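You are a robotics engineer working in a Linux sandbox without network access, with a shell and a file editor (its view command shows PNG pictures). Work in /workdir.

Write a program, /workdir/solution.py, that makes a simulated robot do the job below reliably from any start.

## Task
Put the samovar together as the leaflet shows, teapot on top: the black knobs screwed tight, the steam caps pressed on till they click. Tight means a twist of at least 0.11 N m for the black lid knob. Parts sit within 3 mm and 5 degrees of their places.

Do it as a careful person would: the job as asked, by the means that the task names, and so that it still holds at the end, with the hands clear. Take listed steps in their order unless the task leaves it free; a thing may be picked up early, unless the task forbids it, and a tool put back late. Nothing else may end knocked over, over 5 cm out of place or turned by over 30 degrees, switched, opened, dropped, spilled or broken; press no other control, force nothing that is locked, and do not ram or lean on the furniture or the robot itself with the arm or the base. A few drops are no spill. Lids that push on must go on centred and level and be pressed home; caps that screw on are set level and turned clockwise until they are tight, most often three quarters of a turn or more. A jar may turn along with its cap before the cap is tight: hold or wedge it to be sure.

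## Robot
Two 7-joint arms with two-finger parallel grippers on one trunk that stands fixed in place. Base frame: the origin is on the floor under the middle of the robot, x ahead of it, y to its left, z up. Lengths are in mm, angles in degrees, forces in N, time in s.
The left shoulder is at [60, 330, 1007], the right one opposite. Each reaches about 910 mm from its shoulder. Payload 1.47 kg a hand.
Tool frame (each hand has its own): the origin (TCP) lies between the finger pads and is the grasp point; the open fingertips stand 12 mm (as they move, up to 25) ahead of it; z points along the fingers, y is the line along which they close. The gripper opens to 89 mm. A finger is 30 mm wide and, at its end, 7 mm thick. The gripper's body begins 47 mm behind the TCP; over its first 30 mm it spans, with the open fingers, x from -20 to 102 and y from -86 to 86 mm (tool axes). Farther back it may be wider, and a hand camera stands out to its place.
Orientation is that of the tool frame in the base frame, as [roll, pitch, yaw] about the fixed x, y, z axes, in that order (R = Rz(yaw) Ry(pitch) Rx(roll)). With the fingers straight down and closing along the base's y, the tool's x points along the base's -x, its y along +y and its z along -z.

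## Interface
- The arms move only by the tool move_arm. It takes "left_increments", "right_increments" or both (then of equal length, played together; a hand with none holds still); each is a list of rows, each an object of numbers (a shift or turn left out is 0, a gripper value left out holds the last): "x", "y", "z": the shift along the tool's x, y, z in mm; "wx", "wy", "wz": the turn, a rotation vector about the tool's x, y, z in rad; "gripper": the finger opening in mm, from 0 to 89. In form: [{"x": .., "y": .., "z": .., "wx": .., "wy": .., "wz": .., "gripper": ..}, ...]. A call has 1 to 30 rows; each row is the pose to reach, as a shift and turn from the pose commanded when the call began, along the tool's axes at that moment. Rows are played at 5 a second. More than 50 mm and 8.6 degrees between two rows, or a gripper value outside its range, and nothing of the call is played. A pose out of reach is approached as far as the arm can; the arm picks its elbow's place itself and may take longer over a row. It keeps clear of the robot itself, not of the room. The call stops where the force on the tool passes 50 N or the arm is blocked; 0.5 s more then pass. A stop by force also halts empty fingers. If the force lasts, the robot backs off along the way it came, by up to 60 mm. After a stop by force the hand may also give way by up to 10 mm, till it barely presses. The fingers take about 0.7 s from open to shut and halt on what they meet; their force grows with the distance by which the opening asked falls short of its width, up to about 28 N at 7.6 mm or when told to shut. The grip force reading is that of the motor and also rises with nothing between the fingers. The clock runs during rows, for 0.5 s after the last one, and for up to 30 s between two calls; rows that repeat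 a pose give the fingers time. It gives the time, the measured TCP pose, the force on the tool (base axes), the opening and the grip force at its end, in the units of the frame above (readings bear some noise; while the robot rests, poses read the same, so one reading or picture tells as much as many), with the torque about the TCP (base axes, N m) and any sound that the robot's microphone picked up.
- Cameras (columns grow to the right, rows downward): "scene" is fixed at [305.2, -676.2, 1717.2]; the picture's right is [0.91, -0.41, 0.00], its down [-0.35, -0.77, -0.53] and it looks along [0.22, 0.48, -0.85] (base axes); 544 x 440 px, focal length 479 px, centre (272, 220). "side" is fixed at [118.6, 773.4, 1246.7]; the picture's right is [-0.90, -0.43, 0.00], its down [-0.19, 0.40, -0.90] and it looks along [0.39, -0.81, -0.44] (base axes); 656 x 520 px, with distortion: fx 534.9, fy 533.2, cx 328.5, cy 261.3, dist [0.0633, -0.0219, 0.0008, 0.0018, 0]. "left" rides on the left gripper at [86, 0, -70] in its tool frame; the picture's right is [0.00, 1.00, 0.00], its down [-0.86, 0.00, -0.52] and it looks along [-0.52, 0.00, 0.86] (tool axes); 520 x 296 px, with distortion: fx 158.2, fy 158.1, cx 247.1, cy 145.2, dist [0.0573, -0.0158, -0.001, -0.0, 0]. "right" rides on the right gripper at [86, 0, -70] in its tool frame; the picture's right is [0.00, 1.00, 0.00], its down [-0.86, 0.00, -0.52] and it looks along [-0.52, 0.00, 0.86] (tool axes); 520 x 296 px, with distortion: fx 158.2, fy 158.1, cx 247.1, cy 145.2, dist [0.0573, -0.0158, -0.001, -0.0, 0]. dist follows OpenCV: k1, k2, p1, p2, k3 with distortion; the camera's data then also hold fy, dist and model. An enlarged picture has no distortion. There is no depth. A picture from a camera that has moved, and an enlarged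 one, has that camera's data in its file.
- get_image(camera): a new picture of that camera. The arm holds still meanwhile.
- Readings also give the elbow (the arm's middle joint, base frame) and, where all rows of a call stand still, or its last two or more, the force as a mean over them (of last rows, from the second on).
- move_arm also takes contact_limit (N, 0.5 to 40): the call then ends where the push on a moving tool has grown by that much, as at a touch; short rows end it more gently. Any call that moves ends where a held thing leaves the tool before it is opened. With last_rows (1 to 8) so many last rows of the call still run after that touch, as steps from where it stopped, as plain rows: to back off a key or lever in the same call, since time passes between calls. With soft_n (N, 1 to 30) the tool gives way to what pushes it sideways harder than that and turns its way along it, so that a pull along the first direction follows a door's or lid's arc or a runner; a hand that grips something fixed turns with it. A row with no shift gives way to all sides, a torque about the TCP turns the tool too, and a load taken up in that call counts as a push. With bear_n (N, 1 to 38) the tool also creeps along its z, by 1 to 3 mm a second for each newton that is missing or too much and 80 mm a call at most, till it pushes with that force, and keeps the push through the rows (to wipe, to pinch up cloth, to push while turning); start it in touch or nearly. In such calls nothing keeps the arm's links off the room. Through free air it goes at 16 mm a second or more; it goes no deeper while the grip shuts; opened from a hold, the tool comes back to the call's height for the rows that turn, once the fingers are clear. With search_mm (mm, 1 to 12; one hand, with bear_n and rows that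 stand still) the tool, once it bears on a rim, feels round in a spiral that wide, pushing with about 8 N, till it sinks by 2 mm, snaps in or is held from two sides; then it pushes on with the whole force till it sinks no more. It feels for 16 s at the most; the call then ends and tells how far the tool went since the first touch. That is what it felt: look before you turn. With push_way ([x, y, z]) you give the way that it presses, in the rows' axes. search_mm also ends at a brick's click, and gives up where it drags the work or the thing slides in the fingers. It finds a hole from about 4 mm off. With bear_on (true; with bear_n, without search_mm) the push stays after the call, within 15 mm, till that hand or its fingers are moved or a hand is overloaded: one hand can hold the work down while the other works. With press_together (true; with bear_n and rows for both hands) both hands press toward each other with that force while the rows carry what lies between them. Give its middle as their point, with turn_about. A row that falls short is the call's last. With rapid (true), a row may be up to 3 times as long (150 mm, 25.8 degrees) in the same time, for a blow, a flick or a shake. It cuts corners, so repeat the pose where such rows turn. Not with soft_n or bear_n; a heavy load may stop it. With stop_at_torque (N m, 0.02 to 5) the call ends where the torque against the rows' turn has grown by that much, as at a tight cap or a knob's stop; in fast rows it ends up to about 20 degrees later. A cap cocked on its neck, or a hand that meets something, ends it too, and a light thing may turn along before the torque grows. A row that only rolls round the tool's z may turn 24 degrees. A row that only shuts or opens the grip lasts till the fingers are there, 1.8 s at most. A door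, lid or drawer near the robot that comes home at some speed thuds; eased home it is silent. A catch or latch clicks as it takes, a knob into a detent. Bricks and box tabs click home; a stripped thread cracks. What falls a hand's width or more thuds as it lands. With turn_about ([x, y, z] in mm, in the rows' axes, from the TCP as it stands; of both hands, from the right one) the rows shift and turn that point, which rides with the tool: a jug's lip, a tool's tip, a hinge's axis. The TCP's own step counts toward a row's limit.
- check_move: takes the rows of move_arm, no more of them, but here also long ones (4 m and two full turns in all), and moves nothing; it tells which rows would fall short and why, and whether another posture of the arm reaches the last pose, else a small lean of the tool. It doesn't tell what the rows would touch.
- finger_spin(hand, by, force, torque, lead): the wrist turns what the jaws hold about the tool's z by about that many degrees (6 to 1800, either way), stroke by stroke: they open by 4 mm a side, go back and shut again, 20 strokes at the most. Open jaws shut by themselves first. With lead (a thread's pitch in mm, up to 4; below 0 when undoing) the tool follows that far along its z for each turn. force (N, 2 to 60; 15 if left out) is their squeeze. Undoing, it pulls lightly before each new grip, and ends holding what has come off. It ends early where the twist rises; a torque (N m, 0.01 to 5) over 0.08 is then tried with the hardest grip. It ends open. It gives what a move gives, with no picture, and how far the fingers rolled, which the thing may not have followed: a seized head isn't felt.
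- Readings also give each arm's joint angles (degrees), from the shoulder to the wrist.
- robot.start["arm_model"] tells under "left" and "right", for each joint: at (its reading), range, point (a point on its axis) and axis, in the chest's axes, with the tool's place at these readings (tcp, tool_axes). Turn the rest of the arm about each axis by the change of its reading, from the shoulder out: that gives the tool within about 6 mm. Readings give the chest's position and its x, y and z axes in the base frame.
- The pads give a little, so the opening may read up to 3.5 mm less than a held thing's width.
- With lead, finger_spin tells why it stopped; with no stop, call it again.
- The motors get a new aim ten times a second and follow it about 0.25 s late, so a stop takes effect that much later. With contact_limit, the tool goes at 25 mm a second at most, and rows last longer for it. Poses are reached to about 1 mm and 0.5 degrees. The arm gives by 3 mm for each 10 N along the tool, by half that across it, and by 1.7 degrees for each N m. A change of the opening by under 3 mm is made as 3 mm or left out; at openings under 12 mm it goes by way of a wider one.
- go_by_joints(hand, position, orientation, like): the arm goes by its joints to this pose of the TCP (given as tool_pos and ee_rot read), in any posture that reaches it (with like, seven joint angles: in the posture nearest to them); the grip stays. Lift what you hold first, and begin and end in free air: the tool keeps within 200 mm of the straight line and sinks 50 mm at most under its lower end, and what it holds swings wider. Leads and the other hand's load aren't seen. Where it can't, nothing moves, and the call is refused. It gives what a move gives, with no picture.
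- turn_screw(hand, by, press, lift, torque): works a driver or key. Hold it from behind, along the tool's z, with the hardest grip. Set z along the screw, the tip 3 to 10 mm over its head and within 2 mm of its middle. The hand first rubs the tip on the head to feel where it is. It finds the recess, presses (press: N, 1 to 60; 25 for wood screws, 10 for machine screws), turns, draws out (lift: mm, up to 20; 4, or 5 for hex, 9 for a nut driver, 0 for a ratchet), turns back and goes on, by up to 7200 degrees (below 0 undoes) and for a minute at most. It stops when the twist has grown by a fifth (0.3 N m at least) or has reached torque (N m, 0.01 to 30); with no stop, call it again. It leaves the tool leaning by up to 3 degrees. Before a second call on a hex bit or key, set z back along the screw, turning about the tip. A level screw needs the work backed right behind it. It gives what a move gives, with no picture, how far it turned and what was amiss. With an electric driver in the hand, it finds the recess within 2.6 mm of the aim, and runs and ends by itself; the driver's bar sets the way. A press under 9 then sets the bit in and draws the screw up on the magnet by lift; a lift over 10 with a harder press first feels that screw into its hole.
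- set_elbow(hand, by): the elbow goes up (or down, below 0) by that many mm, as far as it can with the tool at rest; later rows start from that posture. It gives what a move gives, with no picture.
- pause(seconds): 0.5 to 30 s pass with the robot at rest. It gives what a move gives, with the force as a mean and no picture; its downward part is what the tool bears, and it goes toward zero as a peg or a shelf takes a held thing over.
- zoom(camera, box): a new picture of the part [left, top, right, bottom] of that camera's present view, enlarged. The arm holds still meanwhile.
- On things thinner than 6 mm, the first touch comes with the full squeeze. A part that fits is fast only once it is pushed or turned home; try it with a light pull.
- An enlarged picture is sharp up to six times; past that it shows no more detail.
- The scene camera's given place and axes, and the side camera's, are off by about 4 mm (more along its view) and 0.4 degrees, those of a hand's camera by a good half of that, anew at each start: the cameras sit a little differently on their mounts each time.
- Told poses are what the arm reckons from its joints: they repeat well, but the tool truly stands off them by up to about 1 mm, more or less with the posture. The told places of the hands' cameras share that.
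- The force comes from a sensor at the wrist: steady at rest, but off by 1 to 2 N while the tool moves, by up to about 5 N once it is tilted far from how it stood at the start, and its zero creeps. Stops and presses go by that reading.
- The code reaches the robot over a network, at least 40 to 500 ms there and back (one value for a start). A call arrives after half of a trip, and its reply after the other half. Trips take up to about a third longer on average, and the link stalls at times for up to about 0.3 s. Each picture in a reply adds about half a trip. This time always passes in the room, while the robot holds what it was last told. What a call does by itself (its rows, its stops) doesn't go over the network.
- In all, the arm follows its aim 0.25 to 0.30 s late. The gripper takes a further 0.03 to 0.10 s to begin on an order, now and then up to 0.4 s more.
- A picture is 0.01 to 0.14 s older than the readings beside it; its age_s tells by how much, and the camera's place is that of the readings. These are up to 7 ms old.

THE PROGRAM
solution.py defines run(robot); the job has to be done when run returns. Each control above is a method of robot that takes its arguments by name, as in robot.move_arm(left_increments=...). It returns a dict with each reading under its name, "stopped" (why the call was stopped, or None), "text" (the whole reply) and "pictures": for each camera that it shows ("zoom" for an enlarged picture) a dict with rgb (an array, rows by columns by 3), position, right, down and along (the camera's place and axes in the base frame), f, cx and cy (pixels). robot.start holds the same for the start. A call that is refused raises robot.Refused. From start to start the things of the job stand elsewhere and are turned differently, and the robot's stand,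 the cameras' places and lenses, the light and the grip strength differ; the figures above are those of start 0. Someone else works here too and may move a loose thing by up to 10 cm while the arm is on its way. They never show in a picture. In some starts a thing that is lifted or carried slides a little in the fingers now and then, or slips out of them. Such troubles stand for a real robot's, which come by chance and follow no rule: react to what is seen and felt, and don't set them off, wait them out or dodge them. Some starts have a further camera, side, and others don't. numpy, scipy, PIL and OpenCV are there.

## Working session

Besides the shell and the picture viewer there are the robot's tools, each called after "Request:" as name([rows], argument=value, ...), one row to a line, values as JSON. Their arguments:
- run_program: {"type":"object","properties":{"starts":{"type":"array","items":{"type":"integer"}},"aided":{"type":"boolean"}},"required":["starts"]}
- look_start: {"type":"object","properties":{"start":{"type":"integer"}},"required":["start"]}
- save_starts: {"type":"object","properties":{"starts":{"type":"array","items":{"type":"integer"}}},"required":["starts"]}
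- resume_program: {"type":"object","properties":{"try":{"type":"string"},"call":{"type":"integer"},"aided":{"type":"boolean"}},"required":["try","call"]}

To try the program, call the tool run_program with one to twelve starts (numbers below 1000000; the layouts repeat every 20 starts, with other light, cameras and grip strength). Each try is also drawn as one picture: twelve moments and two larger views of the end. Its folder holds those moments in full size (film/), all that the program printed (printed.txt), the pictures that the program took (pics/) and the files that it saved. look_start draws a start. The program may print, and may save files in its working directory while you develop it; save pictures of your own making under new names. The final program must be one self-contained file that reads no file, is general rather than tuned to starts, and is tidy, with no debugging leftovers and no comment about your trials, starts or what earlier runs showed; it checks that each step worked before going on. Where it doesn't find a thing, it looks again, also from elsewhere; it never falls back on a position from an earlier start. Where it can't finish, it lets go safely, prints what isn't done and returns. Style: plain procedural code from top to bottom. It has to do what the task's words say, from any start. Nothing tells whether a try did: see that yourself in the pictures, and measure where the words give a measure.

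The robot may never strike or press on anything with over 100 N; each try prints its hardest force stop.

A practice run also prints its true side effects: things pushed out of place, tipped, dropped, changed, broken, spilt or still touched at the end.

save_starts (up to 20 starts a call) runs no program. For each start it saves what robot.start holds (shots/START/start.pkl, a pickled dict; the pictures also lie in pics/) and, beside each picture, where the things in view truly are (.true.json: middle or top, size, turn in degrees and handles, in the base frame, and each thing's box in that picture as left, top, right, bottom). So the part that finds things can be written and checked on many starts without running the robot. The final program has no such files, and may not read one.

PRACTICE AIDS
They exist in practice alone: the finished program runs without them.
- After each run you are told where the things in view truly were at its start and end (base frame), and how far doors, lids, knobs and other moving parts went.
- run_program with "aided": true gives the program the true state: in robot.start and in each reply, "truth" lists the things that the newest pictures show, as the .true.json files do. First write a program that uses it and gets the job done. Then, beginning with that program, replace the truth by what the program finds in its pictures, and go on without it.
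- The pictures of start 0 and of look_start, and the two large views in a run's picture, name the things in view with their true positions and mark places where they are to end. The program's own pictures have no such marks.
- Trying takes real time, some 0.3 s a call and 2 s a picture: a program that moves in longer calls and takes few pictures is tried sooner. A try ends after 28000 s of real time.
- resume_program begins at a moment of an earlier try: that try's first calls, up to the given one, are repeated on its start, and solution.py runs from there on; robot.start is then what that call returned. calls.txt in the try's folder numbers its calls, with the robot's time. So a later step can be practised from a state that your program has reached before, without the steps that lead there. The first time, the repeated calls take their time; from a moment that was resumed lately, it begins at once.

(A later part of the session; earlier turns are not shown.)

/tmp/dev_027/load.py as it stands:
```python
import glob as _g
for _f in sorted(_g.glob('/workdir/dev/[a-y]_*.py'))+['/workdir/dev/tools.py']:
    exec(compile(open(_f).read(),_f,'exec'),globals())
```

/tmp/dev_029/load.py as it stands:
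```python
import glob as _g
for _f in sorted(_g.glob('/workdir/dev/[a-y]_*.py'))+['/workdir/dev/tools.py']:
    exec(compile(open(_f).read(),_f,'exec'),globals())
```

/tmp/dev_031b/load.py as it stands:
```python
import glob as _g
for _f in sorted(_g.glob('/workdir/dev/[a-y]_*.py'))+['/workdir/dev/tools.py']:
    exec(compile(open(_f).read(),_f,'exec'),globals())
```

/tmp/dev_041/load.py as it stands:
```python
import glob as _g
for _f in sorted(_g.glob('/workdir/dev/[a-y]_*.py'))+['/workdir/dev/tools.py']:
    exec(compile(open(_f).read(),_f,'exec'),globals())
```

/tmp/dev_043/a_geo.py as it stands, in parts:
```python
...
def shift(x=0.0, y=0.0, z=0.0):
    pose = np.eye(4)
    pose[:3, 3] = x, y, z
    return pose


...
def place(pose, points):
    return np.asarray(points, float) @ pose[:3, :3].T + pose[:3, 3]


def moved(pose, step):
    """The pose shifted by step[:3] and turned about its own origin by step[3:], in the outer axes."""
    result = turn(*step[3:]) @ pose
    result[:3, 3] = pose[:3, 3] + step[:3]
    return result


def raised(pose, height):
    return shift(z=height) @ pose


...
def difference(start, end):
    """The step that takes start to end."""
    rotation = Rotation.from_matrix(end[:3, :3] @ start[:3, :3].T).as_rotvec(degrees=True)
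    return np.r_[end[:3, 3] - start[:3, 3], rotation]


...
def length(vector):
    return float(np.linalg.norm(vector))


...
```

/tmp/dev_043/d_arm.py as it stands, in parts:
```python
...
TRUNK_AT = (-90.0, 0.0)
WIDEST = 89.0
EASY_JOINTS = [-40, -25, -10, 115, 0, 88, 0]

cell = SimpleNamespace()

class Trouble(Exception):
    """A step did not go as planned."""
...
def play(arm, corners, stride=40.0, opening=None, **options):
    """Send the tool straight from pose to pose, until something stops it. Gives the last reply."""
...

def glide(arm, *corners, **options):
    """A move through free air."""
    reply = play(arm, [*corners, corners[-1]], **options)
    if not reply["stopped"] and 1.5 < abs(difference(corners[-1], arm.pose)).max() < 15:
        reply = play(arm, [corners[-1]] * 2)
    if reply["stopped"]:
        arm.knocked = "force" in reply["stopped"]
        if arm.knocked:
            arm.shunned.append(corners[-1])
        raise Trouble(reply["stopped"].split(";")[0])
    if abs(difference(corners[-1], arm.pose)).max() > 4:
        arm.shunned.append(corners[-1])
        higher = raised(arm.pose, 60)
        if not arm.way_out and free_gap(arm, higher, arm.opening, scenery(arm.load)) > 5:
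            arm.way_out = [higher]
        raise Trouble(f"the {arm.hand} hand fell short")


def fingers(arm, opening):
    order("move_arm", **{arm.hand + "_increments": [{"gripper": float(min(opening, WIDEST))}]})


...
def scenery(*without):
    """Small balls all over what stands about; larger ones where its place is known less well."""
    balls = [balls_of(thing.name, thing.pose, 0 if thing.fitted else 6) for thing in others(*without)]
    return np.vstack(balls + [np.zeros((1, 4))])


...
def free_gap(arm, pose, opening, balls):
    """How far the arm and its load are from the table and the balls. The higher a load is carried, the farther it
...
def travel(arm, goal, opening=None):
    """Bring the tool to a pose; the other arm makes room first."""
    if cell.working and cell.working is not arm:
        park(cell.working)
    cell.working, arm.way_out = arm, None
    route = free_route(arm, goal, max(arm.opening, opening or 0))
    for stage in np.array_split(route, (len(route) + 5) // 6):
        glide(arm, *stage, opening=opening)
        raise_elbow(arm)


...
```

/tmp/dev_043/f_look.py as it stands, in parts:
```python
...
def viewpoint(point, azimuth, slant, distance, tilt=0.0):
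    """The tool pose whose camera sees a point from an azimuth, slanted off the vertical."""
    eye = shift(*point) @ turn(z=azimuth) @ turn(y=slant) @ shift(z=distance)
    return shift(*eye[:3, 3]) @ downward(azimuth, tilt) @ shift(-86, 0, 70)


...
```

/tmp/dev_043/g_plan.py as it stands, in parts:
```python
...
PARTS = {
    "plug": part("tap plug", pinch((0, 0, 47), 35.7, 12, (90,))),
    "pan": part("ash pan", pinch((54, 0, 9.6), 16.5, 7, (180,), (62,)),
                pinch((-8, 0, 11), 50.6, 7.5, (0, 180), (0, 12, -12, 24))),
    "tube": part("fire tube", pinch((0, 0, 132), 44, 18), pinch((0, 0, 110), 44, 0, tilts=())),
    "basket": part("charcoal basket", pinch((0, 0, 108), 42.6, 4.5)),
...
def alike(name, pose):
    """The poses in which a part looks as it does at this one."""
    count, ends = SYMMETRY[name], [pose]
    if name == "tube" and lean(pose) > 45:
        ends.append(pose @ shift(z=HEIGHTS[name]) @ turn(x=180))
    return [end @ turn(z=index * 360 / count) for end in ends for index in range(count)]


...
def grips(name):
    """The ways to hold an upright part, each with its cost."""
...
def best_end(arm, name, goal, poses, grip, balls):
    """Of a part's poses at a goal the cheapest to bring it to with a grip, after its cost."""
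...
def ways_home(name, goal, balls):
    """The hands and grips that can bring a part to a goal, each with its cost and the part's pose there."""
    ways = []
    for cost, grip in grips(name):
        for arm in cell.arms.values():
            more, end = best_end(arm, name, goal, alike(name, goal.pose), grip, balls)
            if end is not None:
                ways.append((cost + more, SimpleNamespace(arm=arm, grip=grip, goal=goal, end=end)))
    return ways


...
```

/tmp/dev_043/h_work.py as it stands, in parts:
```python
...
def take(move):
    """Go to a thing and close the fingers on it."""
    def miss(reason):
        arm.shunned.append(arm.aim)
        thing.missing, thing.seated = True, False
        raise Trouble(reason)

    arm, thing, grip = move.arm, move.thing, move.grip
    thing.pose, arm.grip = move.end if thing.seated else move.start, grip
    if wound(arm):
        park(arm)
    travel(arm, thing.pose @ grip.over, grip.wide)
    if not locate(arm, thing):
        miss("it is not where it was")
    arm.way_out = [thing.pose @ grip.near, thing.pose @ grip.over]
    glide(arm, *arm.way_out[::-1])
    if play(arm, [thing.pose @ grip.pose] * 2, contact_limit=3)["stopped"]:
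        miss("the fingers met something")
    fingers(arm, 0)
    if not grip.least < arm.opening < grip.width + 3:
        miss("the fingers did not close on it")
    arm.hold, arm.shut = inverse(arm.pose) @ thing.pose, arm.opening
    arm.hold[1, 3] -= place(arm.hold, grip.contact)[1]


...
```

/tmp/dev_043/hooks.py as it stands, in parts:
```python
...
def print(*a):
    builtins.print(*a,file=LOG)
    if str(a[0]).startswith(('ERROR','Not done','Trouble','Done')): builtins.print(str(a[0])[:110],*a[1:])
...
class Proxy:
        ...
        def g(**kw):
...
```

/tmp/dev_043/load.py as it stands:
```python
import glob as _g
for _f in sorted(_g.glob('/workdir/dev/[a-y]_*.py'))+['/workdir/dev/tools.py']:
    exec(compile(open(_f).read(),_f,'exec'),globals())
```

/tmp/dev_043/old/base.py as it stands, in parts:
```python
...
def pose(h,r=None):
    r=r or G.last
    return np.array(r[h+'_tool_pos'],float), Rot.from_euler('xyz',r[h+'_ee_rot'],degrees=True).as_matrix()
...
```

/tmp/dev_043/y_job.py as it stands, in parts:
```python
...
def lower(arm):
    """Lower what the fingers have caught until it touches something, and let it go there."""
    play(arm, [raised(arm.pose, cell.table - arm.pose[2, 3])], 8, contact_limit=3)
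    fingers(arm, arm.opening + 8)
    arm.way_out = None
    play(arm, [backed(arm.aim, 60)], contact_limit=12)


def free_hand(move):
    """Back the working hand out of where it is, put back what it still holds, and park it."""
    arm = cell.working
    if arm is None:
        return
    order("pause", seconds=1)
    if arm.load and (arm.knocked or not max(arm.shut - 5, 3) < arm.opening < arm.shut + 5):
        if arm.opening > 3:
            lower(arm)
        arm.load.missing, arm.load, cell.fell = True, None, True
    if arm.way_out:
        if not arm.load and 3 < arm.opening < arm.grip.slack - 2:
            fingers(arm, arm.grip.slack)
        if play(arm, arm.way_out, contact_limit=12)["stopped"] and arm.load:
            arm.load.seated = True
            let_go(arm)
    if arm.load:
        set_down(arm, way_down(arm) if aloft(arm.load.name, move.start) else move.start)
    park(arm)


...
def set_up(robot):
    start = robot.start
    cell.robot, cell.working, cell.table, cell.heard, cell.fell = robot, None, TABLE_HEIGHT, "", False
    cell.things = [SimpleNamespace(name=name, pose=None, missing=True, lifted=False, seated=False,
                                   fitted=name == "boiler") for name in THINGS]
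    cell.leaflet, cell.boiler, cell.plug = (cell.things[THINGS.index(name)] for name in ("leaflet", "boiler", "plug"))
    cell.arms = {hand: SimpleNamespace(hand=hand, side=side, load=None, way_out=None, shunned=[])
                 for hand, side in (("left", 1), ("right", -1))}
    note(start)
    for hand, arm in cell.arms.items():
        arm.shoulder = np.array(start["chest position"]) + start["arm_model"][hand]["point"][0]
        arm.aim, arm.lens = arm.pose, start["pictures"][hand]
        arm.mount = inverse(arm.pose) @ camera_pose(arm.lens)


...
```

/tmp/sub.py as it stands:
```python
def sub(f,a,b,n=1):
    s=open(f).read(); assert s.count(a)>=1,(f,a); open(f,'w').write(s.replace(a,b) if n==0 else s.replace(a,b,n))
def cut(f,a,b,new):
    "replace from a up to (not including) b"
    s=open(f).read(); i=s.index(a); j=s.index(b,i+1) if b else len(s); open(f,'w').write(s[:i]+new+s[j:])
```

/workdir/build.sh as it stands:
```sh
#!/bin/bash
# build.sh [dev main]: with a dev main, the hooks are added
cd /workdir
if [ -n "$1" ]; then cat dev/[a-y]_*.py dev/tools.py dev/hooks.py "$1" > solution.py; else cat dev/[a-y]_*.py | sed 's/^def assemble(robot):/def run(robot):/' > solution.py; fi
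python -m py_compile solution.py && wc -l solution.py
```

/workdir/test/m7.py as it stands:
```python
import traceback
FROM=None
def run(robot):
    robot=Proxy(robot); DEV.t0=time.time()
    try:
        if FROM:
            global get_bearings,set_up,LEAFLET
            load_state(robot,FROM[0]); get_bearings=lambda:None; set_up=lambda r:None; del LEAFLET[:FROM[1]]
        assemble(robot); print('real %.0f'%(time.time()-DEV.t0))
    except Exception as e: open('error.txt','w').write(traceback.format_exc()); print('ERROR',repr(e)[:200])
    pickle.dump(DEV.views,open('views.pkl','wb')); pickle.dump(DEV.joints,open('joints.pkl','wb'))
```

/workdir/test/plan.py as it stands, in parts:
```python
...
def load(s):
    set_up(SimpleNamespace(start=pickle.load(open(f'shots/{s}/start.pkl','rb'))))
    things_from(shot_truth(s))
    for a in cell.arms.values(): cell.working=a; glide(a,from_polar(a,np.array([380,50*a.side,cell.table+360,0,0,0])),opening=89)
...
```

```bash
cd /workdir; cat > /tmp/e1.py <<'EOF'
exec(open('/tmp/sub.py').read())
cut('dev/d_arm.py','def glide(','def fingers(','''def glide(arm, *corners, **options):
    """A move through free air. Where it is held up, the way out is upward if nothing else is known."""
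    stopped = play(arm, [*corners, corners[-1]], **options)["stopped"]
    if not stopped and 1.5 < abs(difference(corners[-1], arm.pose)).max() < 15:
        stopped = play(arm, [corners[-1]] * 2)["stopped"]
    if stopped or abs(difference(corners[-1], arm.pose)).max() > 4:
        arm.knocked = "passed its limit" in (stopped or "")
        if not stopped or "force" in stopped:
            arm.shunned.append(corners[-1])
            higher = raised(arm.pose, 60)
            if not arm.way_out and free_gap(arm, higher, arm.opening, scenery(arm.load)) > 5:
                arm.way_out = [higher]
        raise Trouble(stopped.split(";")[0] if stopped else f"the {arm.hand} hand fell short")


''')
sub('dev/d_arm.py','WIDEST = 89.0\n','WIDEST = 89.0\nCAMERA_AT = np.array([86.0, 0.0, -70.0])\nGENTLY = {"contact_limit": 12}\n')
sub('dev/d_arm.py','''    """Bring the tool to a pose; the other arm makes room first."""''','''    """Bring the tool to a pose; the other arm makes room first. It comes down gently among the loose parts, since
    one of them may have been moved."""''')
sub('dev/d_arm.py','''        glide(arm, *stage, opening=opening)
''','''        sinking = stage[-1][2, 3] < min(arm.pose[2, 3] - 10, cell.table + 200)
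        glide(arm, *stage, opening=opening, **(GENTLY if sinking else {}))
''')
sub('dev/h_work.py','''    arm.way_out = [thing.pose @ grip.near, thing.pose @ grip.over]
    glide(arm, *arm.way_out[::-1])
''','''    arm.way_out = [thing.pose @ grip.over]
    glide(arm, thing.pose @ grip.over, thing.pose @ grip.near, **GENTLY)
    arm.way_out.insert(0, thing.pose @ grip.near)
''')
sub('dev/f_look.py','@ shift(-86, 0, 70)','@ shift(*-CAMERA_AT)')
sub('dev/y_job.py','contact_limit=12)','**GENTLY)',0)
sub('dev/y_job.py','if not arm.load and 3 < arm.opening < arm.grip.slack - 2:','if arm.grip and not arm.load and 3 < arm.opening < arm.grip.slack - 2:')
sub('dev/y_job.py','side=side, load=None, way_out=None','side=side, grip=None, load=None, way_out=None')
sub('dev/g_plan.py','''    """The hands and grips that can bring a part to a goal, each with its cost and the part's pose there."""
    ways = []
    for cost, grip in grips(name):
        for arm in cell.arms.values():
            more, end = best_end(arm, name, goal, alike(name, goal.pose), grip, balls)
            if end is not None:
                ways.append((cost + more, SimpleNamespace(arm=arm, grip=grip, goal=goal, end=end)))
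''','''    """The hands and grips that can bring a part to a goal, each with its cost and the part's pose there. A camera
    that is right above the part would not see the seat."""
    ways = []
    for (cost, grip), arm in product(grips(name), cell.arms.values()):
        if not goal.host or length(place(grip.pose, CAMERA_AT)[:2]) > 25:
            more, end = best_end(arm, name, goal, alike(name, goal.pose), grip, balls)
            if end is not None:
                ways.append((cost + more, SimpleNamespace(arm=arm, grip=grip, goal=goal, end=end)))
''')
EOF
python /tmp/e1.py; cat > /tmp/cam.py <<'EOF'
exec(open('dev/load.py').read())
for n in PARTS:
    print(n, sorted({(round(float(np.degrees(np.arcsin(g.pose[2,0])))), round(float(length(place(g.pose,CAMERA_AT)[:2])))) for c,g in grips(n)}))
EOF
OMP_NUM_THREADS=1 python /tmp/cam.py; nproc; ls shots | tr '\n' ' '
```

```text
plug [(-32, 116), (-24, 114), (-16, 106), (-8, 97), (0, 86), (8, 73), (16, 59), (24, 43), (32, 30), (40, 14)]
pan [(-12, 94), (-12, 110), (0, 78), (0, 94), (12, 58), (12, 74), (24, 40), (24, 56), (62, 86)]
tube [(-32, 116), (-24, 111), (-16, 105), (-8, 96), (0, 86), (8, 74), (16, 61), (24, 46), (32, 30), (40, 14)]
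basket [(-32, 112), (-24, 107), (-16, 101), (-8, 98), (0, 86), (8, 72), (16, 64), (24, 50), (32, 34), (40, 16)]
lid [(-32, 114), (-24, 111), (-16, 107), (-8, 97), (0, 86), (8, 73), (16, 59), (24, 47), (32, 32), (40, 16)]
knob [(-32, 115), (-24, 111), (-16, 107), (-8, 105), (0, 93), (8, 80), (16, 58), (24, 46), (32, 31), (40, 15)]
cap [(-32, 114), (-24, 109), (-16, 103), (-8, 98), (0, 86), (8, 72), (16, 62), (24, 48), (32, 32), (40, 15)]
crown [(-32, 110), (-24, 110), (-16, 103), (-8, 95), (0, 86), (8, 75), (16, 62), (24, 47), (32, 35), (40, 21)]
teapot [(-32, 111), (-24, 107), (-16, 102), (-8, 98), (0, 86), (8, 73), (16, 64), (24, 50), (32, 34), (40, 17)]
strainer [(-32, 111), (-24, 106), (-16, 101), (-8, 98), (0, 86), (8, 73), (16, 64), (24, 51), (32, 35), (40, 17)]
teapot lid [(-32, 115), (-24, 110), (-16, 107), (-8, 98), (0, 86), (8, 73), (16, 59), (24, 47), (32, 31), (40, 15)]
2
0 1 10 1000 1001 1002 1003 1004 1005 1006 1007 1008 1009 1010 1011 1012 1013 1014 1015 1016 1017 1018 1019 1020 1021 1022 1023 1024 1025 1026 1027 1028 1029 1030 1031 1032 1033 1034 1035 1036 1037 1038 1039 1040 1041 1042 1043 1044 1045 1046 1047 1048 1049 1050 1051 1052 1053 1054 1055 1056 1057 1058 1059 11 117 12 13 14 15 16 17 18 19 2 3 4 5 6 7 8 9 
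```

```bash
cd /workdir; export OMP_NUM_THREADS=1; (timeout 560 python test/plan.py $(seq 1000 1009) > /tmp/pa.txt 2>&1 &) ; timeout 560 python test/plan.py $(seq 1010 1019) > /tmp/pb.txt 2>&1; sleep 10; cat /tmp/pa.txt /tmp/pb.txt | cut -c1-220
```

```text
1000 [645. -60.] pan:r-12->0,-168 | gap 10 slowest 1s all 25s
1001 [545. -60.] teapot:r0->-138,-313 pan:r-12->0,-168 | gap 10 slowest 1s all 34s
1002 [495.  40.] pan:r0->-80,-428 | gap 9 slowest 2s all 31s
1003 [495. -60.] pan:r12->0,-208 | gap 10 slowest 1s all 30s
1004 [545.  90.] pan:r-12->0,-168 | gap 10 slowest 1s all 29s
1005 [545. -10.] strainer:r0->-103,-441 | gap 10 slowest 1s all 29s
1006 [545.  40.] pan:r-12->40,-148 | gap 10 slowest 1s all 28s
1007 [445. -10.] teapot lid:r-8->-88,-204 pan:r-12->0,-168 | gap 8 slowest 1s all 33s
1008 [545. -10.] strainer:r0->-63,-439 | gap 10 slowest 2s all 30s
1009 [ 595. -110.] teapot:r0->-136,-341 | gap 9 slowest 3s all 31s
1010 [495. -60.] pan:r-12->20,-168 | gap 10 slowest 2s all 31s
1011 [445. -60.] pan:r-12->0,-168 | gap 9 slowest 1s all 31s
1012 [445. -10.] pan:r-12->0,-168 | gap 9 slowest 2s all 31s
1013 [595.  40.] pan:r12->40,-208 | gap 10 slowest 1s all 28s
1014 [595. -60.] teapot lid:r0->-128,-196 pan:r24->20,-188 | gap 8 slowest 1s all 29s
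1015 [495. -60.] pan:r-12->0,-168 | gap 10 slowest 1s all 28s
1016 [595. -60.] pan:r24->-220,-8 | gap 5 slowest 1s all 29s
1017 [445.  40.] pan:r-12->40,-148 | gap 9 slowest 1s all 28s
1018 [545.  90.] pan:r24->-220,-8 | gap 9 slowest 2s all 31s
1019 [545.  40.] teapot:r0->-143,-361 pan:r0->0,-168 | gap 9 slowest 2s all 34s
```

```bash
cd /workdir; ./build.sh test/m7.py; rm -rf /tmp/dev_044; cp -r dev /tmp/dev_044
```

```text
2468 solution.py
```

Request:
run_program(starts=[168,160,170,171,172,173,174,175,176,177,178,179])

```text
start 168: the program ran to its end; ended at 1789 s after 875 calls; force stops 0; side effects: none; picture: runs/044_start168/film.png
truly, at the start (base frame, mm): ash pan middle [571.0, -236.0, 749.0], turned -87.0 degrees; samovar tap plug middle [307.0, -52.0, 769.0], turned 48.0 degrees; copper fire tube middle [528.0, 425.0, 812.0], turned -60.0 degrees; charcoal basket middle [766.0, 243.0, 796.0], turned -88.0 degrees; brass samovar lid middle [466.0, 198.0, 755.0], turned 153.0 degrees; brass teapot crown middle [412.0, 416.0, 765.0], turned -125.0 degrees; green teapot middle [409.0, -371.0, 771.0], turned 8.0 degrees; tea strainer middle [561.0, -369.0, 762.0], turned -24.0 degrees; green teapot lid middle [417.0, -177.0, 755.0], turned -80.0 degrees; black lid knob middle [427.0, -286.0, 753.0], turned -85.0 degrees; black lid knob middle [621.0, 251.0, 753.0], turned 123.0 degrees; copper steam cap middle [348.0, 312.0, 748.0], turned 26.0 degrees; copper steam cap middle [302.0, 337.0, 748.0], turned -34.0 degrees; brass samovar boiler middle [508.0, -10.0, 827.0], turned -90.0 degrees
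truly, at the end (base frame, mm): ash pan middle [545.0, -45.0, 762.0], turned -90.0 degrees; samovar tap plug middle [437.0, -10.0, 845.0], turned -91.0 degrees; copper fire tube middle [546.0, -10.0, 883.0], turned -111.0 degrees; charcoal basket middle [546.0, -10.0, 911.0], turned -75.0 degrees; brass samovar lid middle [546.0, -10.0, 923.0], turned 91.0 degrees; brass teapot crown middle [546.0, -10.0, 963.0], turned 123.0 degrees; green teapot middle [546.0, -10.0, 1005.0], turned -89.0 degrees; tea strainer middle [547.0, -10.0, 1025.0], turned 2.0 degrees; green teapot lid middle [546.0, -10.0, 1055.0], turned -160.0 degrees; black lid knob middle [547.0, -58.0, 933.0], turned 157.0 degrees; black lid knob middle [546.0, 38.0, 933.0], turned -131.0 degrees; copper steam cap middle [594.0, -10.0, 927.0], turned -94.0 degrees; copper steam cap middle [498.0, -11.0, 927.0], turned 144.0 degrees; foil-wrapped kebab middle [335.0, -900.0, 755.0], turned -6.0 degrees
Trouble with the charcoal basket: stopped in row 3 (left hand): the held thing left the tool
Trouble with the charcoal basket: stopped in row 3 (left hand): the held thing left the tool
Trouble with the teapot lid: stopped in row 3 (right hand): the held thing left the tool
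Done: the samovar is put together.

start 160: the program ran to its end; ended at 1351 s after 666 calls; force stops 0; side effects: none; picture: runs/044_start160/film.png
truly, at the start (base frame, mm): ash pan middle [677.0, -276.0, 749.0], turned 72.0 degrees; samovar tap plug middle [504.0, 86.0, 769.0], turned 126.0 degrees; copper fire tube middle [814.0, 159.0, 812.0], turned 115.0 degrees; charcoal basket middle [776.0, 19.0, 796.0], turned -9.0 degrees; brass samovar lid middle [647.0, 170.0, 755.0], turned -104.0 degrees; brass teapot crown middle [586.0, 333.0, 765.0], turned -65.0 degrees; green teapot middle [503.0, -442.0, 771.0], turned -6.0 degrees; tea strainer middle [537.0, -336.0, 762.0], turned -159.0 degrees; green teapot lid middle [562.0, -548.0, 755.0], turned 47.0 degrees; black lid knob middle [423.0, -130.0, 753.0], turned -43.0 degrees; black lid knob middle [478.0, 157.0, 753.0], turned -10.0 degrees; copper steam cap middle [456.0, 403.0, 748.0], turned 154.0 degrees; copper steam cap middle [460.0, 338.0, 748.0], turned -59.0 degrees; brass samovar boiler middle [608.0, -60.0, 827.0], turned -90.0 degrees
truly, at the end (base frame, mm): ash pan middle [645.0, -94.0, 762.0], turned -90.0 degrees; samovar tap plug middle [537.0, -60.0, 845.0], turned 90.0 degrees; copper fire tube middle [645.0, -59.0, 882.0], turned 66.0 degrees; charcoal basket middle [646.0, -59.0, 911.0], turned -47.0 degrees; brass samovar lid middle [646.0, -59.0, 923.0], turned -89.0 degrees; brass teapot crown middle [646.0, -59.0, 963.0], turned -162.0 degrees; green teapot middle [646.0, -59.0, 1005.0], turned -90.0 degrees; tea strainer middle [646.0, -59.0, 1025.0], turned -152.0 degrees; green teapot lid middle [646.0, -60.0, 1055.0], turned 21.0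 degrees; black lid knob middle [645.0, -11.0, 933.0], turned -37.0 degrees; black lid knob middle [646.0, -107.0, 933.0], turned -13.0 degrees; copper steam cap middle [598.0, -59.0, 927.0], turned -34.0 degrees; copper steam cap middle [694.0, -58.0, 927.0], turned -134.0 degrees
Done: the samovar is put together.

start 170: the program ran to its end; ended at 1830 s after 872 calls; force stops 0; side effects: none; picture: runs/044_start170/film.png
truly, at the start (base frame, mm): ash pan middle [498.0, -351.0, 749.0], turned -76.0 degrees; samovar tap plug middle [258.0, -134.0, 769.0], turned -92.0 degrees; copper fire tube middle [313.0, 287.0, 812.0], turned -29.0 degrees; charcoal basket middle [295.0, 147.0, 796.0], turned -86.0 degrees; brass samovar lid middle [420.0, 120.0, 755.0], turned -90.0 degrees; brass teapot crown middle [555.0, 344.0, 765.0], turned -156.0 degrees; green teapot middle [332.0, -417.0, 771.0], turned 27.0 degrees; tea strainer middle [508.0, -505.0, 762.0], turned 32.0 degrees; green teapot lid middle [423.0, -214.0, 755.0], turned 66.0 degrees; black lid knob middle [454.0, 220.0, 753.0], turned -111.0 degrees; black lid knob middle [576.0, 194.0, 753.0], turned 98.0 degrees; copper steam cap middle [323.0, 207.0, 748.0], turned -80.0 degrees; copper steam cap middle [317.0, 23.0, 748.0], turned 126.0 degrees; brass samovar boiler middle [458.0, -60.0, 827.0], turned -90.0 degrees
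truly, at the end (base frame, mm): ash pan middle [495.0, -94.0, 762.0], turned -90.0 degrees; samovar tap plug middle [387.0, -60.0, 845.0], turned 90.0 degrees; copper fire tube middle [495.0, -60.0, 883.0], turned 178.0 degrees; charcoal basket middle [496.0, -61.0, 911.0], turned 31.0 degrees; brass samovar lid middle [496.0, -60.0, 923.0], turned -89.0 degrees; brass teapot crown middle [496.0, -60.0, 963.0], turned -110.0 degrees; green teapot middle [495.0, -60.0, 1005.0], turned -90.0 degrees; tea strainer middle [496.0, -60.0, 1025.0], turned -66.0 degrees; green teapot lid middle [496.0, -60.0, 1055.0], turned -26.0 degrees; black lid knob middle [495.0, -12.0, 933.0], turned -4.0 degrees; black lid knob middle [497.0, -108.0, 933.0], turned 13.0 degrees; copper steam cap middle [544.0, -59.0, 927.0], turned -16.0 degrees; copper steam cap middle [448.0, -61.0, 927.0], turned -61.0 degrees
Trouble with the tap plug: stopped in row 5 (left hand): the held thing left the tool
Done: the samovar is put together.

start 171: the program ran to its end; ended at 1252 s after 723 calls; force stops 0; side effects: none; picture: runs/044_start171/film.png
truly, at the start (base frame, mm): ash pan middle [383.0, -258.0, 749.0], turned -124.0 degrees; samovar tap plug middle [254.0, -2.0, 769.0], turned 126.0 degrees; copper fire tube middle [422.0, 276.0, 812.0], turned -88.0 degrees; charcoal basket middle [212.0, 149.0, 796.0], turned -51.0 degrees; brass samovar lid middle [300.0, 410.0, 755.0], turned 115.0 degrees; brass teapot crown middle [623.0, 84.0, 765.0], turned -53.0 degrees; green teapot middle [355.0, -444.0, 771.0], turned -75.0 degrees; tea strainer middle [477.0, -526.0, 762.0], turned 0.0 degrees; green teapot lid middle [611.0, -104.0, 755.0],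 turned 141.0 degrees; black lid knob middle [322.0, 226.0, 753.0], turned -153.0 degrees; black lid knob middle [391.0, 199.0, 753.0], turned -54.0 degrees; copper steam cap middle [214.0, -152.0, 748.0], turned -51.0 degrees; copper steam cap middle [530.0, 131.0, 748.0], turned 77.0 degrees; brass samovar boiler middle [408.0, -60.0, 827.0], turned -90.0 degrees; samovar leaflet middle [646.0, -410.0, 873.0], turned -89.0 degrees
truly, at the end (base frame, mm): ash pan middle [445.0, -95.0, 762.0], turned -90.0 degrees; samovar tap plug middle [337.0, -60.0, 845.0], turned 89.0 degrees; copper fire tube middle [445.0, -60.0, 882.0], turned -83.0 degrees; charcoal basket middle [445.0, -59.0, 911.0], turned 61.0 degrees; brass samovar lid middle [445.0, -60.0, 923.0], turned -89.0 degrees; brass teapot crown middle [445.0, -60.0, 963.0], turned 99.0 degrees; green teapot middle [445.0, -60.0, 1005.0], turned -90.0 degrees; tea strainer middle [445.0, -61.0, 1025.0], turned 95.0 degrees; green teapot lid middle [445.0, -60.0, 1055.0], turned -121.0 degrees; black lid knob middle [444.0, -12.0, 933.0], turned -40.0 degrees; black lid knob middle [446.0, -108.0, 933.0], turned -116.0 degrees; copper steam cap middle [493.0, -59.0, 927.0], turned 17.0 degrees; copper steam cap middle [397.0, -61.0, 927.0], turned -107.0 degrees
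Trouble with the teapot crown: it is not where it was
Done: the samovar is put together.

start 172: the program ran to its end; ended at 1437 s after 776 calls; force stops 0; side effects: none; picture: runs/044_start172/film.png
truly, at the start (base frame, mm): ash pan middle [429.0, -241.0, 749.0], turned -93.0 degrees; samovar tap plug middle [499.0, -239.0, 769.0], turned 57.0 degrees; copper fire tube middle [294.0, 354.0, 812.0], turned 78.0 degrees; charcoal basket middle [282.0, 435.0, 796.0], turned -122.0 degrees; brass samovar lid middle [421.0, 244.0, 755.0], turned -88.0 degrees; brass teapot crown middle [625.0, 110.0, 765.0], turned -113.0 degrees; green teapot middle [319.0, -288.0, 771.0], turned -94.0 degrees; tea strainer middle [474.0, -452.0, 762.0], turned 90.0 degrees; green teapot lid middle [242.0, -12.0, 755.0], turned -124.0 degrees; black lid knob middle [499.0, 123.0, 753.0], turned -13.0 degrees; black lid knob middle [282.0, 291.0, 753.0], turned -100.0 degrees; copper steam cap middle [280.0, 148.0, 748.0], turned 70.0 degrees; copper steam cap middle [335.0, 127.0, 748.0], turned -12.0 degrees; brass samovar boiler middle [408.0, -10.0, 827.0], turned -90.0 degrees
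truly, at the end (base frame, mm): ash pan middle [445.0, -44.0, 762.0], turned -90.0 degrees; samovar tap plug middle [337.0, -10.0, 845.0], turned -90.0 degrees; copper fire tube middle [445.0, -9.0, 882.0], turned 69.0 degrees; charcoal basket middle [446.0, -9.0, 911.0], turned -75.0 degrees; brass samovar lid middle [445.0, -9.0, 923.0], turned -88.0 degrees; brass teapot crown middle [445.0, -9.0, 963.0], turned 72.0 degrees; green teapot middle [445.0, -8.0, 1005.0], turned -89.0 degrees; tea strainer middle [445.0, -9.0, 1025.0], turned 169.0 degrees; green teapot lid middle [445.0, -9.0, 1055.0], turned -101.0 degrees; black lid knob middle [447.0, -57.0, 933.0], turned -129.0 degrees; black lid knob middle [444.0, 39.0, 933.0], turned 13.0 degrees; copper steam cap middle [397.0, -11.0, 927.0], turned -75.0 degrees; copper steam cap middle [493.0, -8.0, 927.0], turned -16.0 degrees; foil-wrapped kebab middle [235.0, -900.0, 755.0], turned -6.0 degrees
Trouble with the charcoal basket: stopped in row 6 (left hand): the held thing left the tool
Done: the samovar is put together.

start 173: the program ran to its end; ended at 1403 s after 789 calls; force stops 0; side effects: none; picture: runs/044_start173/film.png
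truly, at the start (base frame, mm): ash pan middle [583.0, -144.0, 749.0], turned 86.0 degrees; samovar tap plug middle [394.0, 167.0, 769.0], turned 162.0 degrees; copper fire tube middle [788.0, 40.0, 812.0], turned 157.0 degrees; charcoal basket middle [730.0, 116.0, 796.0], turned -15.0 degrees; brass samovar lid middle [457.0, 335.0, 755.0], turned -79.0 degrees; brass teapot crown middle [787.0, 333.0, 765.0], turned -112.0 degrees; green teapot middle [449.0, -248.0, 771.0], turned 167.0 degrees; tea strainer middle [559.0, -368.0, 762.0], turned 34.0 degrees; green teapot lid middle [375.0, 1.0, 755.0], turned 162.0 degrees; black lid knob middle [442.0, -160.0, 753.0], turned -9.0 degrees; black lid knob middle [364.0, -118.0, 753.0], turned 132.0 degrees; copper steam cap middle [453.0, 199.0, 748.0], turned -113.0 degrees; copper steam cap middle [710.0, 167.0, 748.0], turned 80.0 degrees; brass samovar boiler middle [558.0, 40.0, 827.0], turned -90.0 degrees
truly, at the end (base frame, mm): ash pan middle [595.0, 6.0, 762.0], turned -90.0 degrees; samovar tap plug middle [487.0, 40.0, 845.0], turned 89.0 degrees; copper fire tube middle [595.0, 40.0, 882.0], turned 158.0 degrees; charcoal basket middle [595.0, 40.0, 911.0], turned -52.0 degrees; brass samovar lid middle [595.0, 41.0, 923.0], turned -89.0 degrees; brass teapot crown middle [595.0, 41.0, 963.0], turned 152.0 degrees; green teapot middle [595.0, 41.0, 1005.0], turned -89.0 degrees; tea strainer middle [595.0, 41.0, 1025.0], turned 65.0 degrees; green teapot lid middle [595.0, 41.0, 1055.0], turned 117.0 degrees; black lid knob middle [594.0, 89.0, 933.0], turned 42.0 degrees; black lid knob middle [595.0, -7.0, 933.0], turned -156.0 degrees; copper steam cap middle [643.0, 41.0, 927.0], turned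 -161.0 degrees; copper steam cap middle [547.0, 40.0, 927.0], turned 155.0 degrees; foil-wrapped kebab middle [385.0, -850.0, 755.0], turned -6.0 degrees
Trouble with the fire tube: it is not where it was
Trouble with the teapot: it is not where it was
Done: the samovar is put together.

start 174: the program ran to its end; ended at 1484 s after 709 calls; force stops 0; side effects: none; picture: runs/044_start174/film.png
truly, at the start (base frame, mm): ash pan middle [559.0, -353.0, 749.0], turned -172.0 degrees; samovar tap plug middle [398.0, -85.0, 769.0], turned 47.0 degrees; copper fire tube middle [724.0, -56.0, 812.0], turned 125.0 degrees; charcoal basket middle [555.0, 406.0, 796.0], turned -87.0 degrees; brass samovar lid middle [499.0, 160.0, 755.0], turned -178.0 degrees; brass teapot crown middle [651.0, 147.0, 765.0], turned 66.0 degrees; green teapot middle [414.0, -384.0, 771.0], turned -84.0 degrees; tea strainer middle [516.0, -445.0, 762.0], turned -91.0 degrees; green teapot lid middle [626.0, -256.0, 755.0], turned -93.0 degrees; black lid knob middle [383.0, 173.0, 753.0], turned -155.0 degrees; black lid knob middle [354.0, 318.0, 753.0], turned -108.0 degrees; copper steam cap middle [619.0, 350.0, 748.0], turned 94.0 degrees; copper steam cap middle [423.0, 349.0, 748.0], turned -124.0 degrees; brass samovar boiler middle [558.0, -60.0, 827.0], turned -90.0 degrees
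truly, at the end (base frame, mm): ash pan middle [595.0, -95.0, 762.0], turned -90.0 degrees; samovar tap plug middle [487.0, -60.0, 845.0], turned -91.0 degrees; copper fire tube middle [596.0, -59.0, 883.0], turned 99.0 degrees; charcoal basket middle [596.0, -59.0, 911.0], turned -166.0 degrees; brass samovar lid middle [595.0, -59.0, 923.0], turned 91.0 degrees; brass teapot crown middle [597.0, -59.0, 963.0], turned 33.0 degrees; green teapot middle [597.0, -58.0, 1005.0], turned -90.0 degrees; tea strainer middle [597.0, -59.0, 1025.0], turned -71.0 degrees; green teapot lid middle [596.0, -59.0, 1055.0], turned -149.0 degrees; black lid knob middle [595.0, -11.0, 933.0], turned -58.0 degrees; black lid knob middle [596.0, -107.0, 933.0], turned -118.0 degrees; copper steam cap middle [547.0, -60.0, 927.0], turned -90.0 degrees; copper steam cap middle [643.0, -58.0, 927.0], turned 148.0 degrees
Trouble with the steam cap: it is not where it was
Done: the samovar is put together.

start 175: the program ran to its end; ended at 1269 s after 738 calls; force stops 0; side effects: none; picture: runs/044_start175/film.png
truly, at the start (base frame, mm): ash pan middle [498.0, -316.0, 749.0], turned -109.0 degrees; samovar tap plug middle [269.0, -116.0, 769.0], turned 3.0 degrees; copper fire tube middle [356.0, 289.0, 812.0], turned 133.0 degrees; charcoal basket middle [298.0, 82.0, 796.0], turned 98.0 degrees; brass samovar lid middle [635.0, 142.0, 755.0], turned 155.0 degrees; brass teapot crown middle [550.0, 303.0, 765.0], turned -23.0 degrees; green teapot middle [340.0, -312.0, 771.0], turned -160.0 degrees; tea strainer middle [509.0, -479.0, 762.0], turned -30.0 degrees; green teapot lid middle [412.0, -540.0, 755.0], turned 60.0 degrees; black lid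 knob middle [296.0, 354.0, 753.0], turned 78.0 degrees; black lid knob middle [424.0, 260.0, 753.0], turned -135.0 degrees; copper steam cap middle [393.0, 86.0, 748.0], turned 117.0 degrees; copper steam cap middle [427.0, 387.0, 748.0], turned -54.0 degrees; brass samovar boiler middle [458.0, -60.0, 827.0], turned -90.0 degrees
truly, at the end (base frame, mm): ash pan middle [495.0, -95.0, 762.0], turned -90.0 degrees; samovar tap plug middle [387.0, -60.0, 845.0], turned -90.0 degrees; copper fire tube middle [495.0, -59.0, 882.0], turned -131.0 degrees; charcoal basket middle [495.0, -59.0, 911.0], turned -112.0 degrees; brass samovar lid middle [495.0, -59.0, 923.0], turned 90.0 degrees; brass teapot crown middle [495.0, -60.0, 963.0], turned -163.0 degrees; green teapot middle [494.0, -59.0, 1005.0], turned -90.0 degrees; tea strainer middle [495.0, -59.0, 1025.0], turned -116.0 degrees; green teapot lid middle [495.0, -59.0, 1055.0], turned -38.0 degrees; black lid knob middle [495.0, -11.0, 933.0], turned 175.0 degrees; black lid knob middle [494.0, -107.0, 933.0], turned 69.0 degrees; copper steam cap middle [543.0, -59.0, 927.0], turned 109.0 degrees; copper steam cap middle [447.0, -59.0, 927.0], turned 133.0 degrees
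Done: the samovar is put together.

start 176: the program ran to its end; ended at 1332 s after 697 calls; force stops 0; side effects: none; picture: runs/044_start176/film.png
truly, at the start (base frame, mm): ash pan middle [579.0, -293.0, 749.0], turned -108.0 degrees; samovar tap plug middle [665.0, -280.0, 769.0], turned -130.0 degrees; copper fire tube middle [485.0, -204.0, 812.0], turned 73.0 degrees; charcoal basket middle [633.0, 112.0, 796.0], turned 161.0 degrees; brass samovar lid middle [451.0, 371.0, 755.0], turned -30.0 degrees; brass teapot crown middle [645.0, 295.0, 765.0], turned 30.0 degrees; green teapot middle [456.0, -416.0, 771.0], turned 93.0 degrees; tea strainer middle [591.0, -434.0, 762.0], turned 156.0 degrees; green teapot lid middle [610.0, -554.0, 755.0], turned -2.0 degrees; black lid knob middle [500.0, 175.0, 753.0], turned -137.0 degrees; black lid knob middle [419.0, 41.0, 753.0], turned -163.0 degrees; copper steam cap middle [535.0, 91.0, 748.0], turned -153.0 degrees; copper steam cap middle [725.0, 65.0, 748.0], turned 120.0 degrees; brass samovar boiler middle [558.0, -60.0, 827.0], turned -90.0 degrees
truly, at the end (base frame, mm): ash pan middle [595.0, -94.0, 762.0], turned -90.0 degrees; samovar tap plug middle [487.0, -60.0, 845.0], turned 90.0 degrees; copper fire tube middle [596.0, -59.0, 883.0], turned 99.0 degrees; charcoal basket middle [596.0, -60.0, 911.0], turned 138.0 degrees; brass samovar lid middle [596.0, -60.0, 923.0], turned 91.0 degrees; brass teapot crown middle [596.0, -59.0, 963.0], turned -35.0 degrees; green teapot middle [596.0, -59.0, 1005.0], turned -90.0 degrees; tea strainer middle [596.0, -59.0, 1025.0], turned 172.0 degrees; green teapot lid middle [596.0, -60.0, 1055.0], turned 6.0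 degrees; black lid knob middle [595.0, -12.0, 933.0], turned -33.0 degrees; black lid knob middle [597.0, -108.0, 933.0], turned 108.0 degrees; copper steam cap middle [548.0, -61.0, 927.0], turned -32.0 degrees; copper steam cap middle [644.0, -59.0, 927.0], turned -179.0 degrees
Trouble with the teapot crown: it is not where it was
Done: the samovar is put together.

start 177: the program ran to its end; ended at 1682 s after 917 calls; force stops 0; side effects: none; picture: runs/044_start177/film.png
truly, at the start (base frame, mm): ash pan middle [469.0, -161.0, 749.0], turned -87.0 degrees; samovar tap plug middle [218.0, -75.0, 769.0], turned 2.0 degrees; copper fire tube middle [582.0, 186.0, 812.0], turned -57.0 degrees; charcoal basket middle [450.0, 215.0, 796.0], turned 176.0 degrees; brass samovar lid middle [324.0, 350.0, 755.0], turned 176.0 degrees; brass teapot crown middle [655.0, 313.0, 765.0], turned -84.0 degrees; green teapot middle [241.0, -274.0, 771.0], turned 16.0 degrees; tea strainer middle [443.0, -364.0, 762.0], turned 105.0 degrees; green teapot lid middle [384.0, -188.0, 755.0], turned -104.0 degrees; black lid knob middle [222.0, 231.0, 753.0], turned -155.0 degrees; black lid knob middle [215.0, 397.0, 753.0], turned 109.0 degrees; copper steam cap middle [520.0, 339.0, 748.0], turned -61.0 degrees; copper steam cap middle [230.0, 66.0, 748.0], turned -166.0 degrees; brass samovar boiler middle [408.0, 40.0, 827.0], turned -90.0 degrees; samovar leaflet middle [637.0, -324.0, 873.0], turned -91.0 degrees
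truly, at the end (base frame, mm): ash pan middle [446.0, 5.0, 762.0], turned -90.0 degrees; samovar tap plug middle [337.0, 40.0, 845.0], turned -91.0 degrees; copper fire tube middle [445.0, 40.0, 883.0], turned -57.0 degrees; charcoal basket middle [445.0, 40.0, 911.0], turned 142.0 degrees; brass samovar lid middle [446.0, 40.0, 923.0], turned 91.0 degrees; brass teapot crown middle [446.0, 40.0, 963.0], turned -76.0 degrees; green teapot middle [446.0, 40.0, 1005.0], turned -90.0 degrees; tea strainer middle [447.0, 40.0, 1025.0], turned -168.0 degrees; green teapot lid middle [446.0, 40.0, 1055.0], turned -152.0 degrees; black lid knob middle [445.0, 88.0, 933.0], turned -27.0 degrees; black lid knob middle [447.0, -8.0, 933.0], turned -25.0 degrees; copper steam cap middle [398.0, 40.0, 927.0], turned 120.0 degrees; copper steam cap middle [494.0, 41.0, 927.0], turned 171.0 degrees; foil-wrapped kebab middle [235.0, -850.0, 755.0], turned -6.0 degrees
Trouble with the lid knob: stopped in row 6 (left hand): the held thing left the tool
Trouble with the tea strainer: stopped in row 7 (right hand): the held thing left the tool
Trouble with the tea strainer: stopped in row 1 (right hand): the held thing left the tool
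Done: the samovar is put together.

start 178: the program ran to its end; ended at 1433 s after 670 calls; force stops 0; side effects: none; picture: runs/044_start178/film.png
truly, at the start (base frame, mm): ash pan middle [522.0, -157.0, 749.0], turned 82.0 degrees; samovar tap plug middle [347.0, 98.0, 769.0], turned 40.0 degrees; copper fire tube middle [728.0, 54.0, 812.0], turned 29.0 degrees; charcoal basket middle [440.0, 248.0, 796.0], turned 112.0 degrees; brass samovar lid middle [611.0, 388.0, 755.0], turned 166.0 degrees; brass teapot crown middle [421.0, 395.0, 765.0], turned -152.0 degrees; green teapot middle [388.0, -272.0, 771.0], turned -9.0 degrees; tea strainer middle [543.0, -280.0, 762.0], turned 126.0 degrees; green teapot lid middle [429.0, -142.0, 755.0], turned 109.0 degrees; black lid knob middle [428.0, 518.0, 753.0], turned 157.0 degrees; black lid knob middle [315.0, 414.0, 753.0], turned -9.0 degrees; copper steam cap middle [365.0, 274.0, 748.0], turned 160.0 degrees; copper steam cap middle [702.0, 132.0, 748.0], turned -135.0 degrees; brass samovar boiler middle [508.0, 90.0, 827.0], turned -90.0 degrees; samovar leaflet middle [734.0, -250.0, 873.0], turned -92.0 degrees
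truly, at the end (base frame, mm): ash pan middle [545.0, 55.0, 762.0], turned -90.0 degrees; samovar tap plug middle [437.0, 90.0, 845.0], turned 88.0 degrees; copper fire tube middle [545.0, 90.0, 882.0], turned 66.0 degrees; charcoal basket middle [544.0, 90.0, 911.0], turned 107.0 degrees; brass samovar lid middle [545.0, 90.0, 923.0], turned 91.0 degrees; brass teapot crown middle [544.0, 90.0, 963.0], turned 59.0 degrees; green teapot middle [545.0, 91.0, 1005.0], turned -90.0 degrees; tea strainer middle [545.0, 90.0, 1025.0], turned 167.0 degrees; green teapot lid middle [545.0, 90.0, 1055.0], turned -169.0 degrees; black lid knob middle [546.0, 42.0, 933.0], turned 58.0 degrees; black lid knob middle [544.0, 138.0, 933.0], turned 68.0 degrees; copper steam cap middle [593.0, 91.0, 927.0], turned 168.0 degrees; copper steam cap middle [497.0, 89.0, 927.0], turned -52.0 degrees; foil-wrapped kebab middle [335.0, -800.0, 755.0], turned -6.0 degrees
Done: the samovar is put together.

start 179: the program ran to its end; ended at 1437 s after 670 calls; force stops 0; side effects: none; picture: runs/044_start179/film.png
truly, at the start (base frame, mm): ash pan middle [582.0, -141.0, 749.0], turned -79.0 degrees; samovar tap plug middle [359.0, -55.0, 769.0], turned -135.0 degrees; copper fire tube middle [346.0, 128.0, 812.0], turned 48.0 degrees; charcoal basket middle [725.0, 299.0, 796.0], turned -158.0 degrees; brass samovar lid middle [421.0, 282.0, 755.0], turned -82.0 degrees; brass teapot crown middle [525.0, 483.0, 765.0], turned 86.0 degrees; green teapot middle [481.0, -281.0, 771.0], turned 9.0 degrees; tea strainer middle [549.0, -416.0, 762.0], turned 119.0 degrees; green teapot lid middle [467.0, -128.0, 755.0], turned 98.0 degrees; black lid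 knob middle [355.0, -162.0, 753.0], turned -91.0 degrees; black lid knob middle [536.0, 241.0, 753.0], turned -80.0 degrees; copper steam cap middle [342.0, 3.0, 748.0], turned 54.0 degrees; copper steam cap middle [537.0, 307.0, 748.0], turned 134.0 degrees; brass samovar boiler middle [508.0, 40.0, 827.0], turned -90.0 degrees; samovar leaflet middle [744.0, -290.0, 873.0], turned -90.0 degrees
truly, at the end (base frame, mm): ash pan middle [545.0, 5.0, 762.0], turned -90.0 degrees; samovar tap plug middle [437.0, 40.0, 845.0], turned -91.0 degrees; copper fire tube middle [545.0, 40.0, 882.0], turned 45.0 degrees; charcoal basket middle [546.0, 41.0, 911.0], turned -157.0 degrees; brass samovar lid middle [546.0, 40.0, 923.0], turned -89.0 degrees; brass teapot crown middle [545.0, 41.0, 963.0], turned -45.0 degrees; green teapot middle [546.0, 41.0, 1005.0], turned -89.0 degrees; tea strainer middle [546.0, 41.0, 1025.0], turned 161.0 degrees; green teapot lid middle [546.0, 41.0, 1055.0], turned 46.0 degrees; black lid knob middle [547.0, -8.0, 933.0], turned -73.0 degrees; black lid knob middle [545.0, 88.0, 933.0], turned 29.0 degrees; copper steam cap middle [498.0, 40.0, 927.0], turned 179.0 degrees; copper steam cap middle [594.0, 41.0, 927.0], turned 135.0 degrees; foil-wrapped kebab middle [335.0, -850.0, 755.0], turned -6.0 degrees
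Done: the samovar is put together.
```

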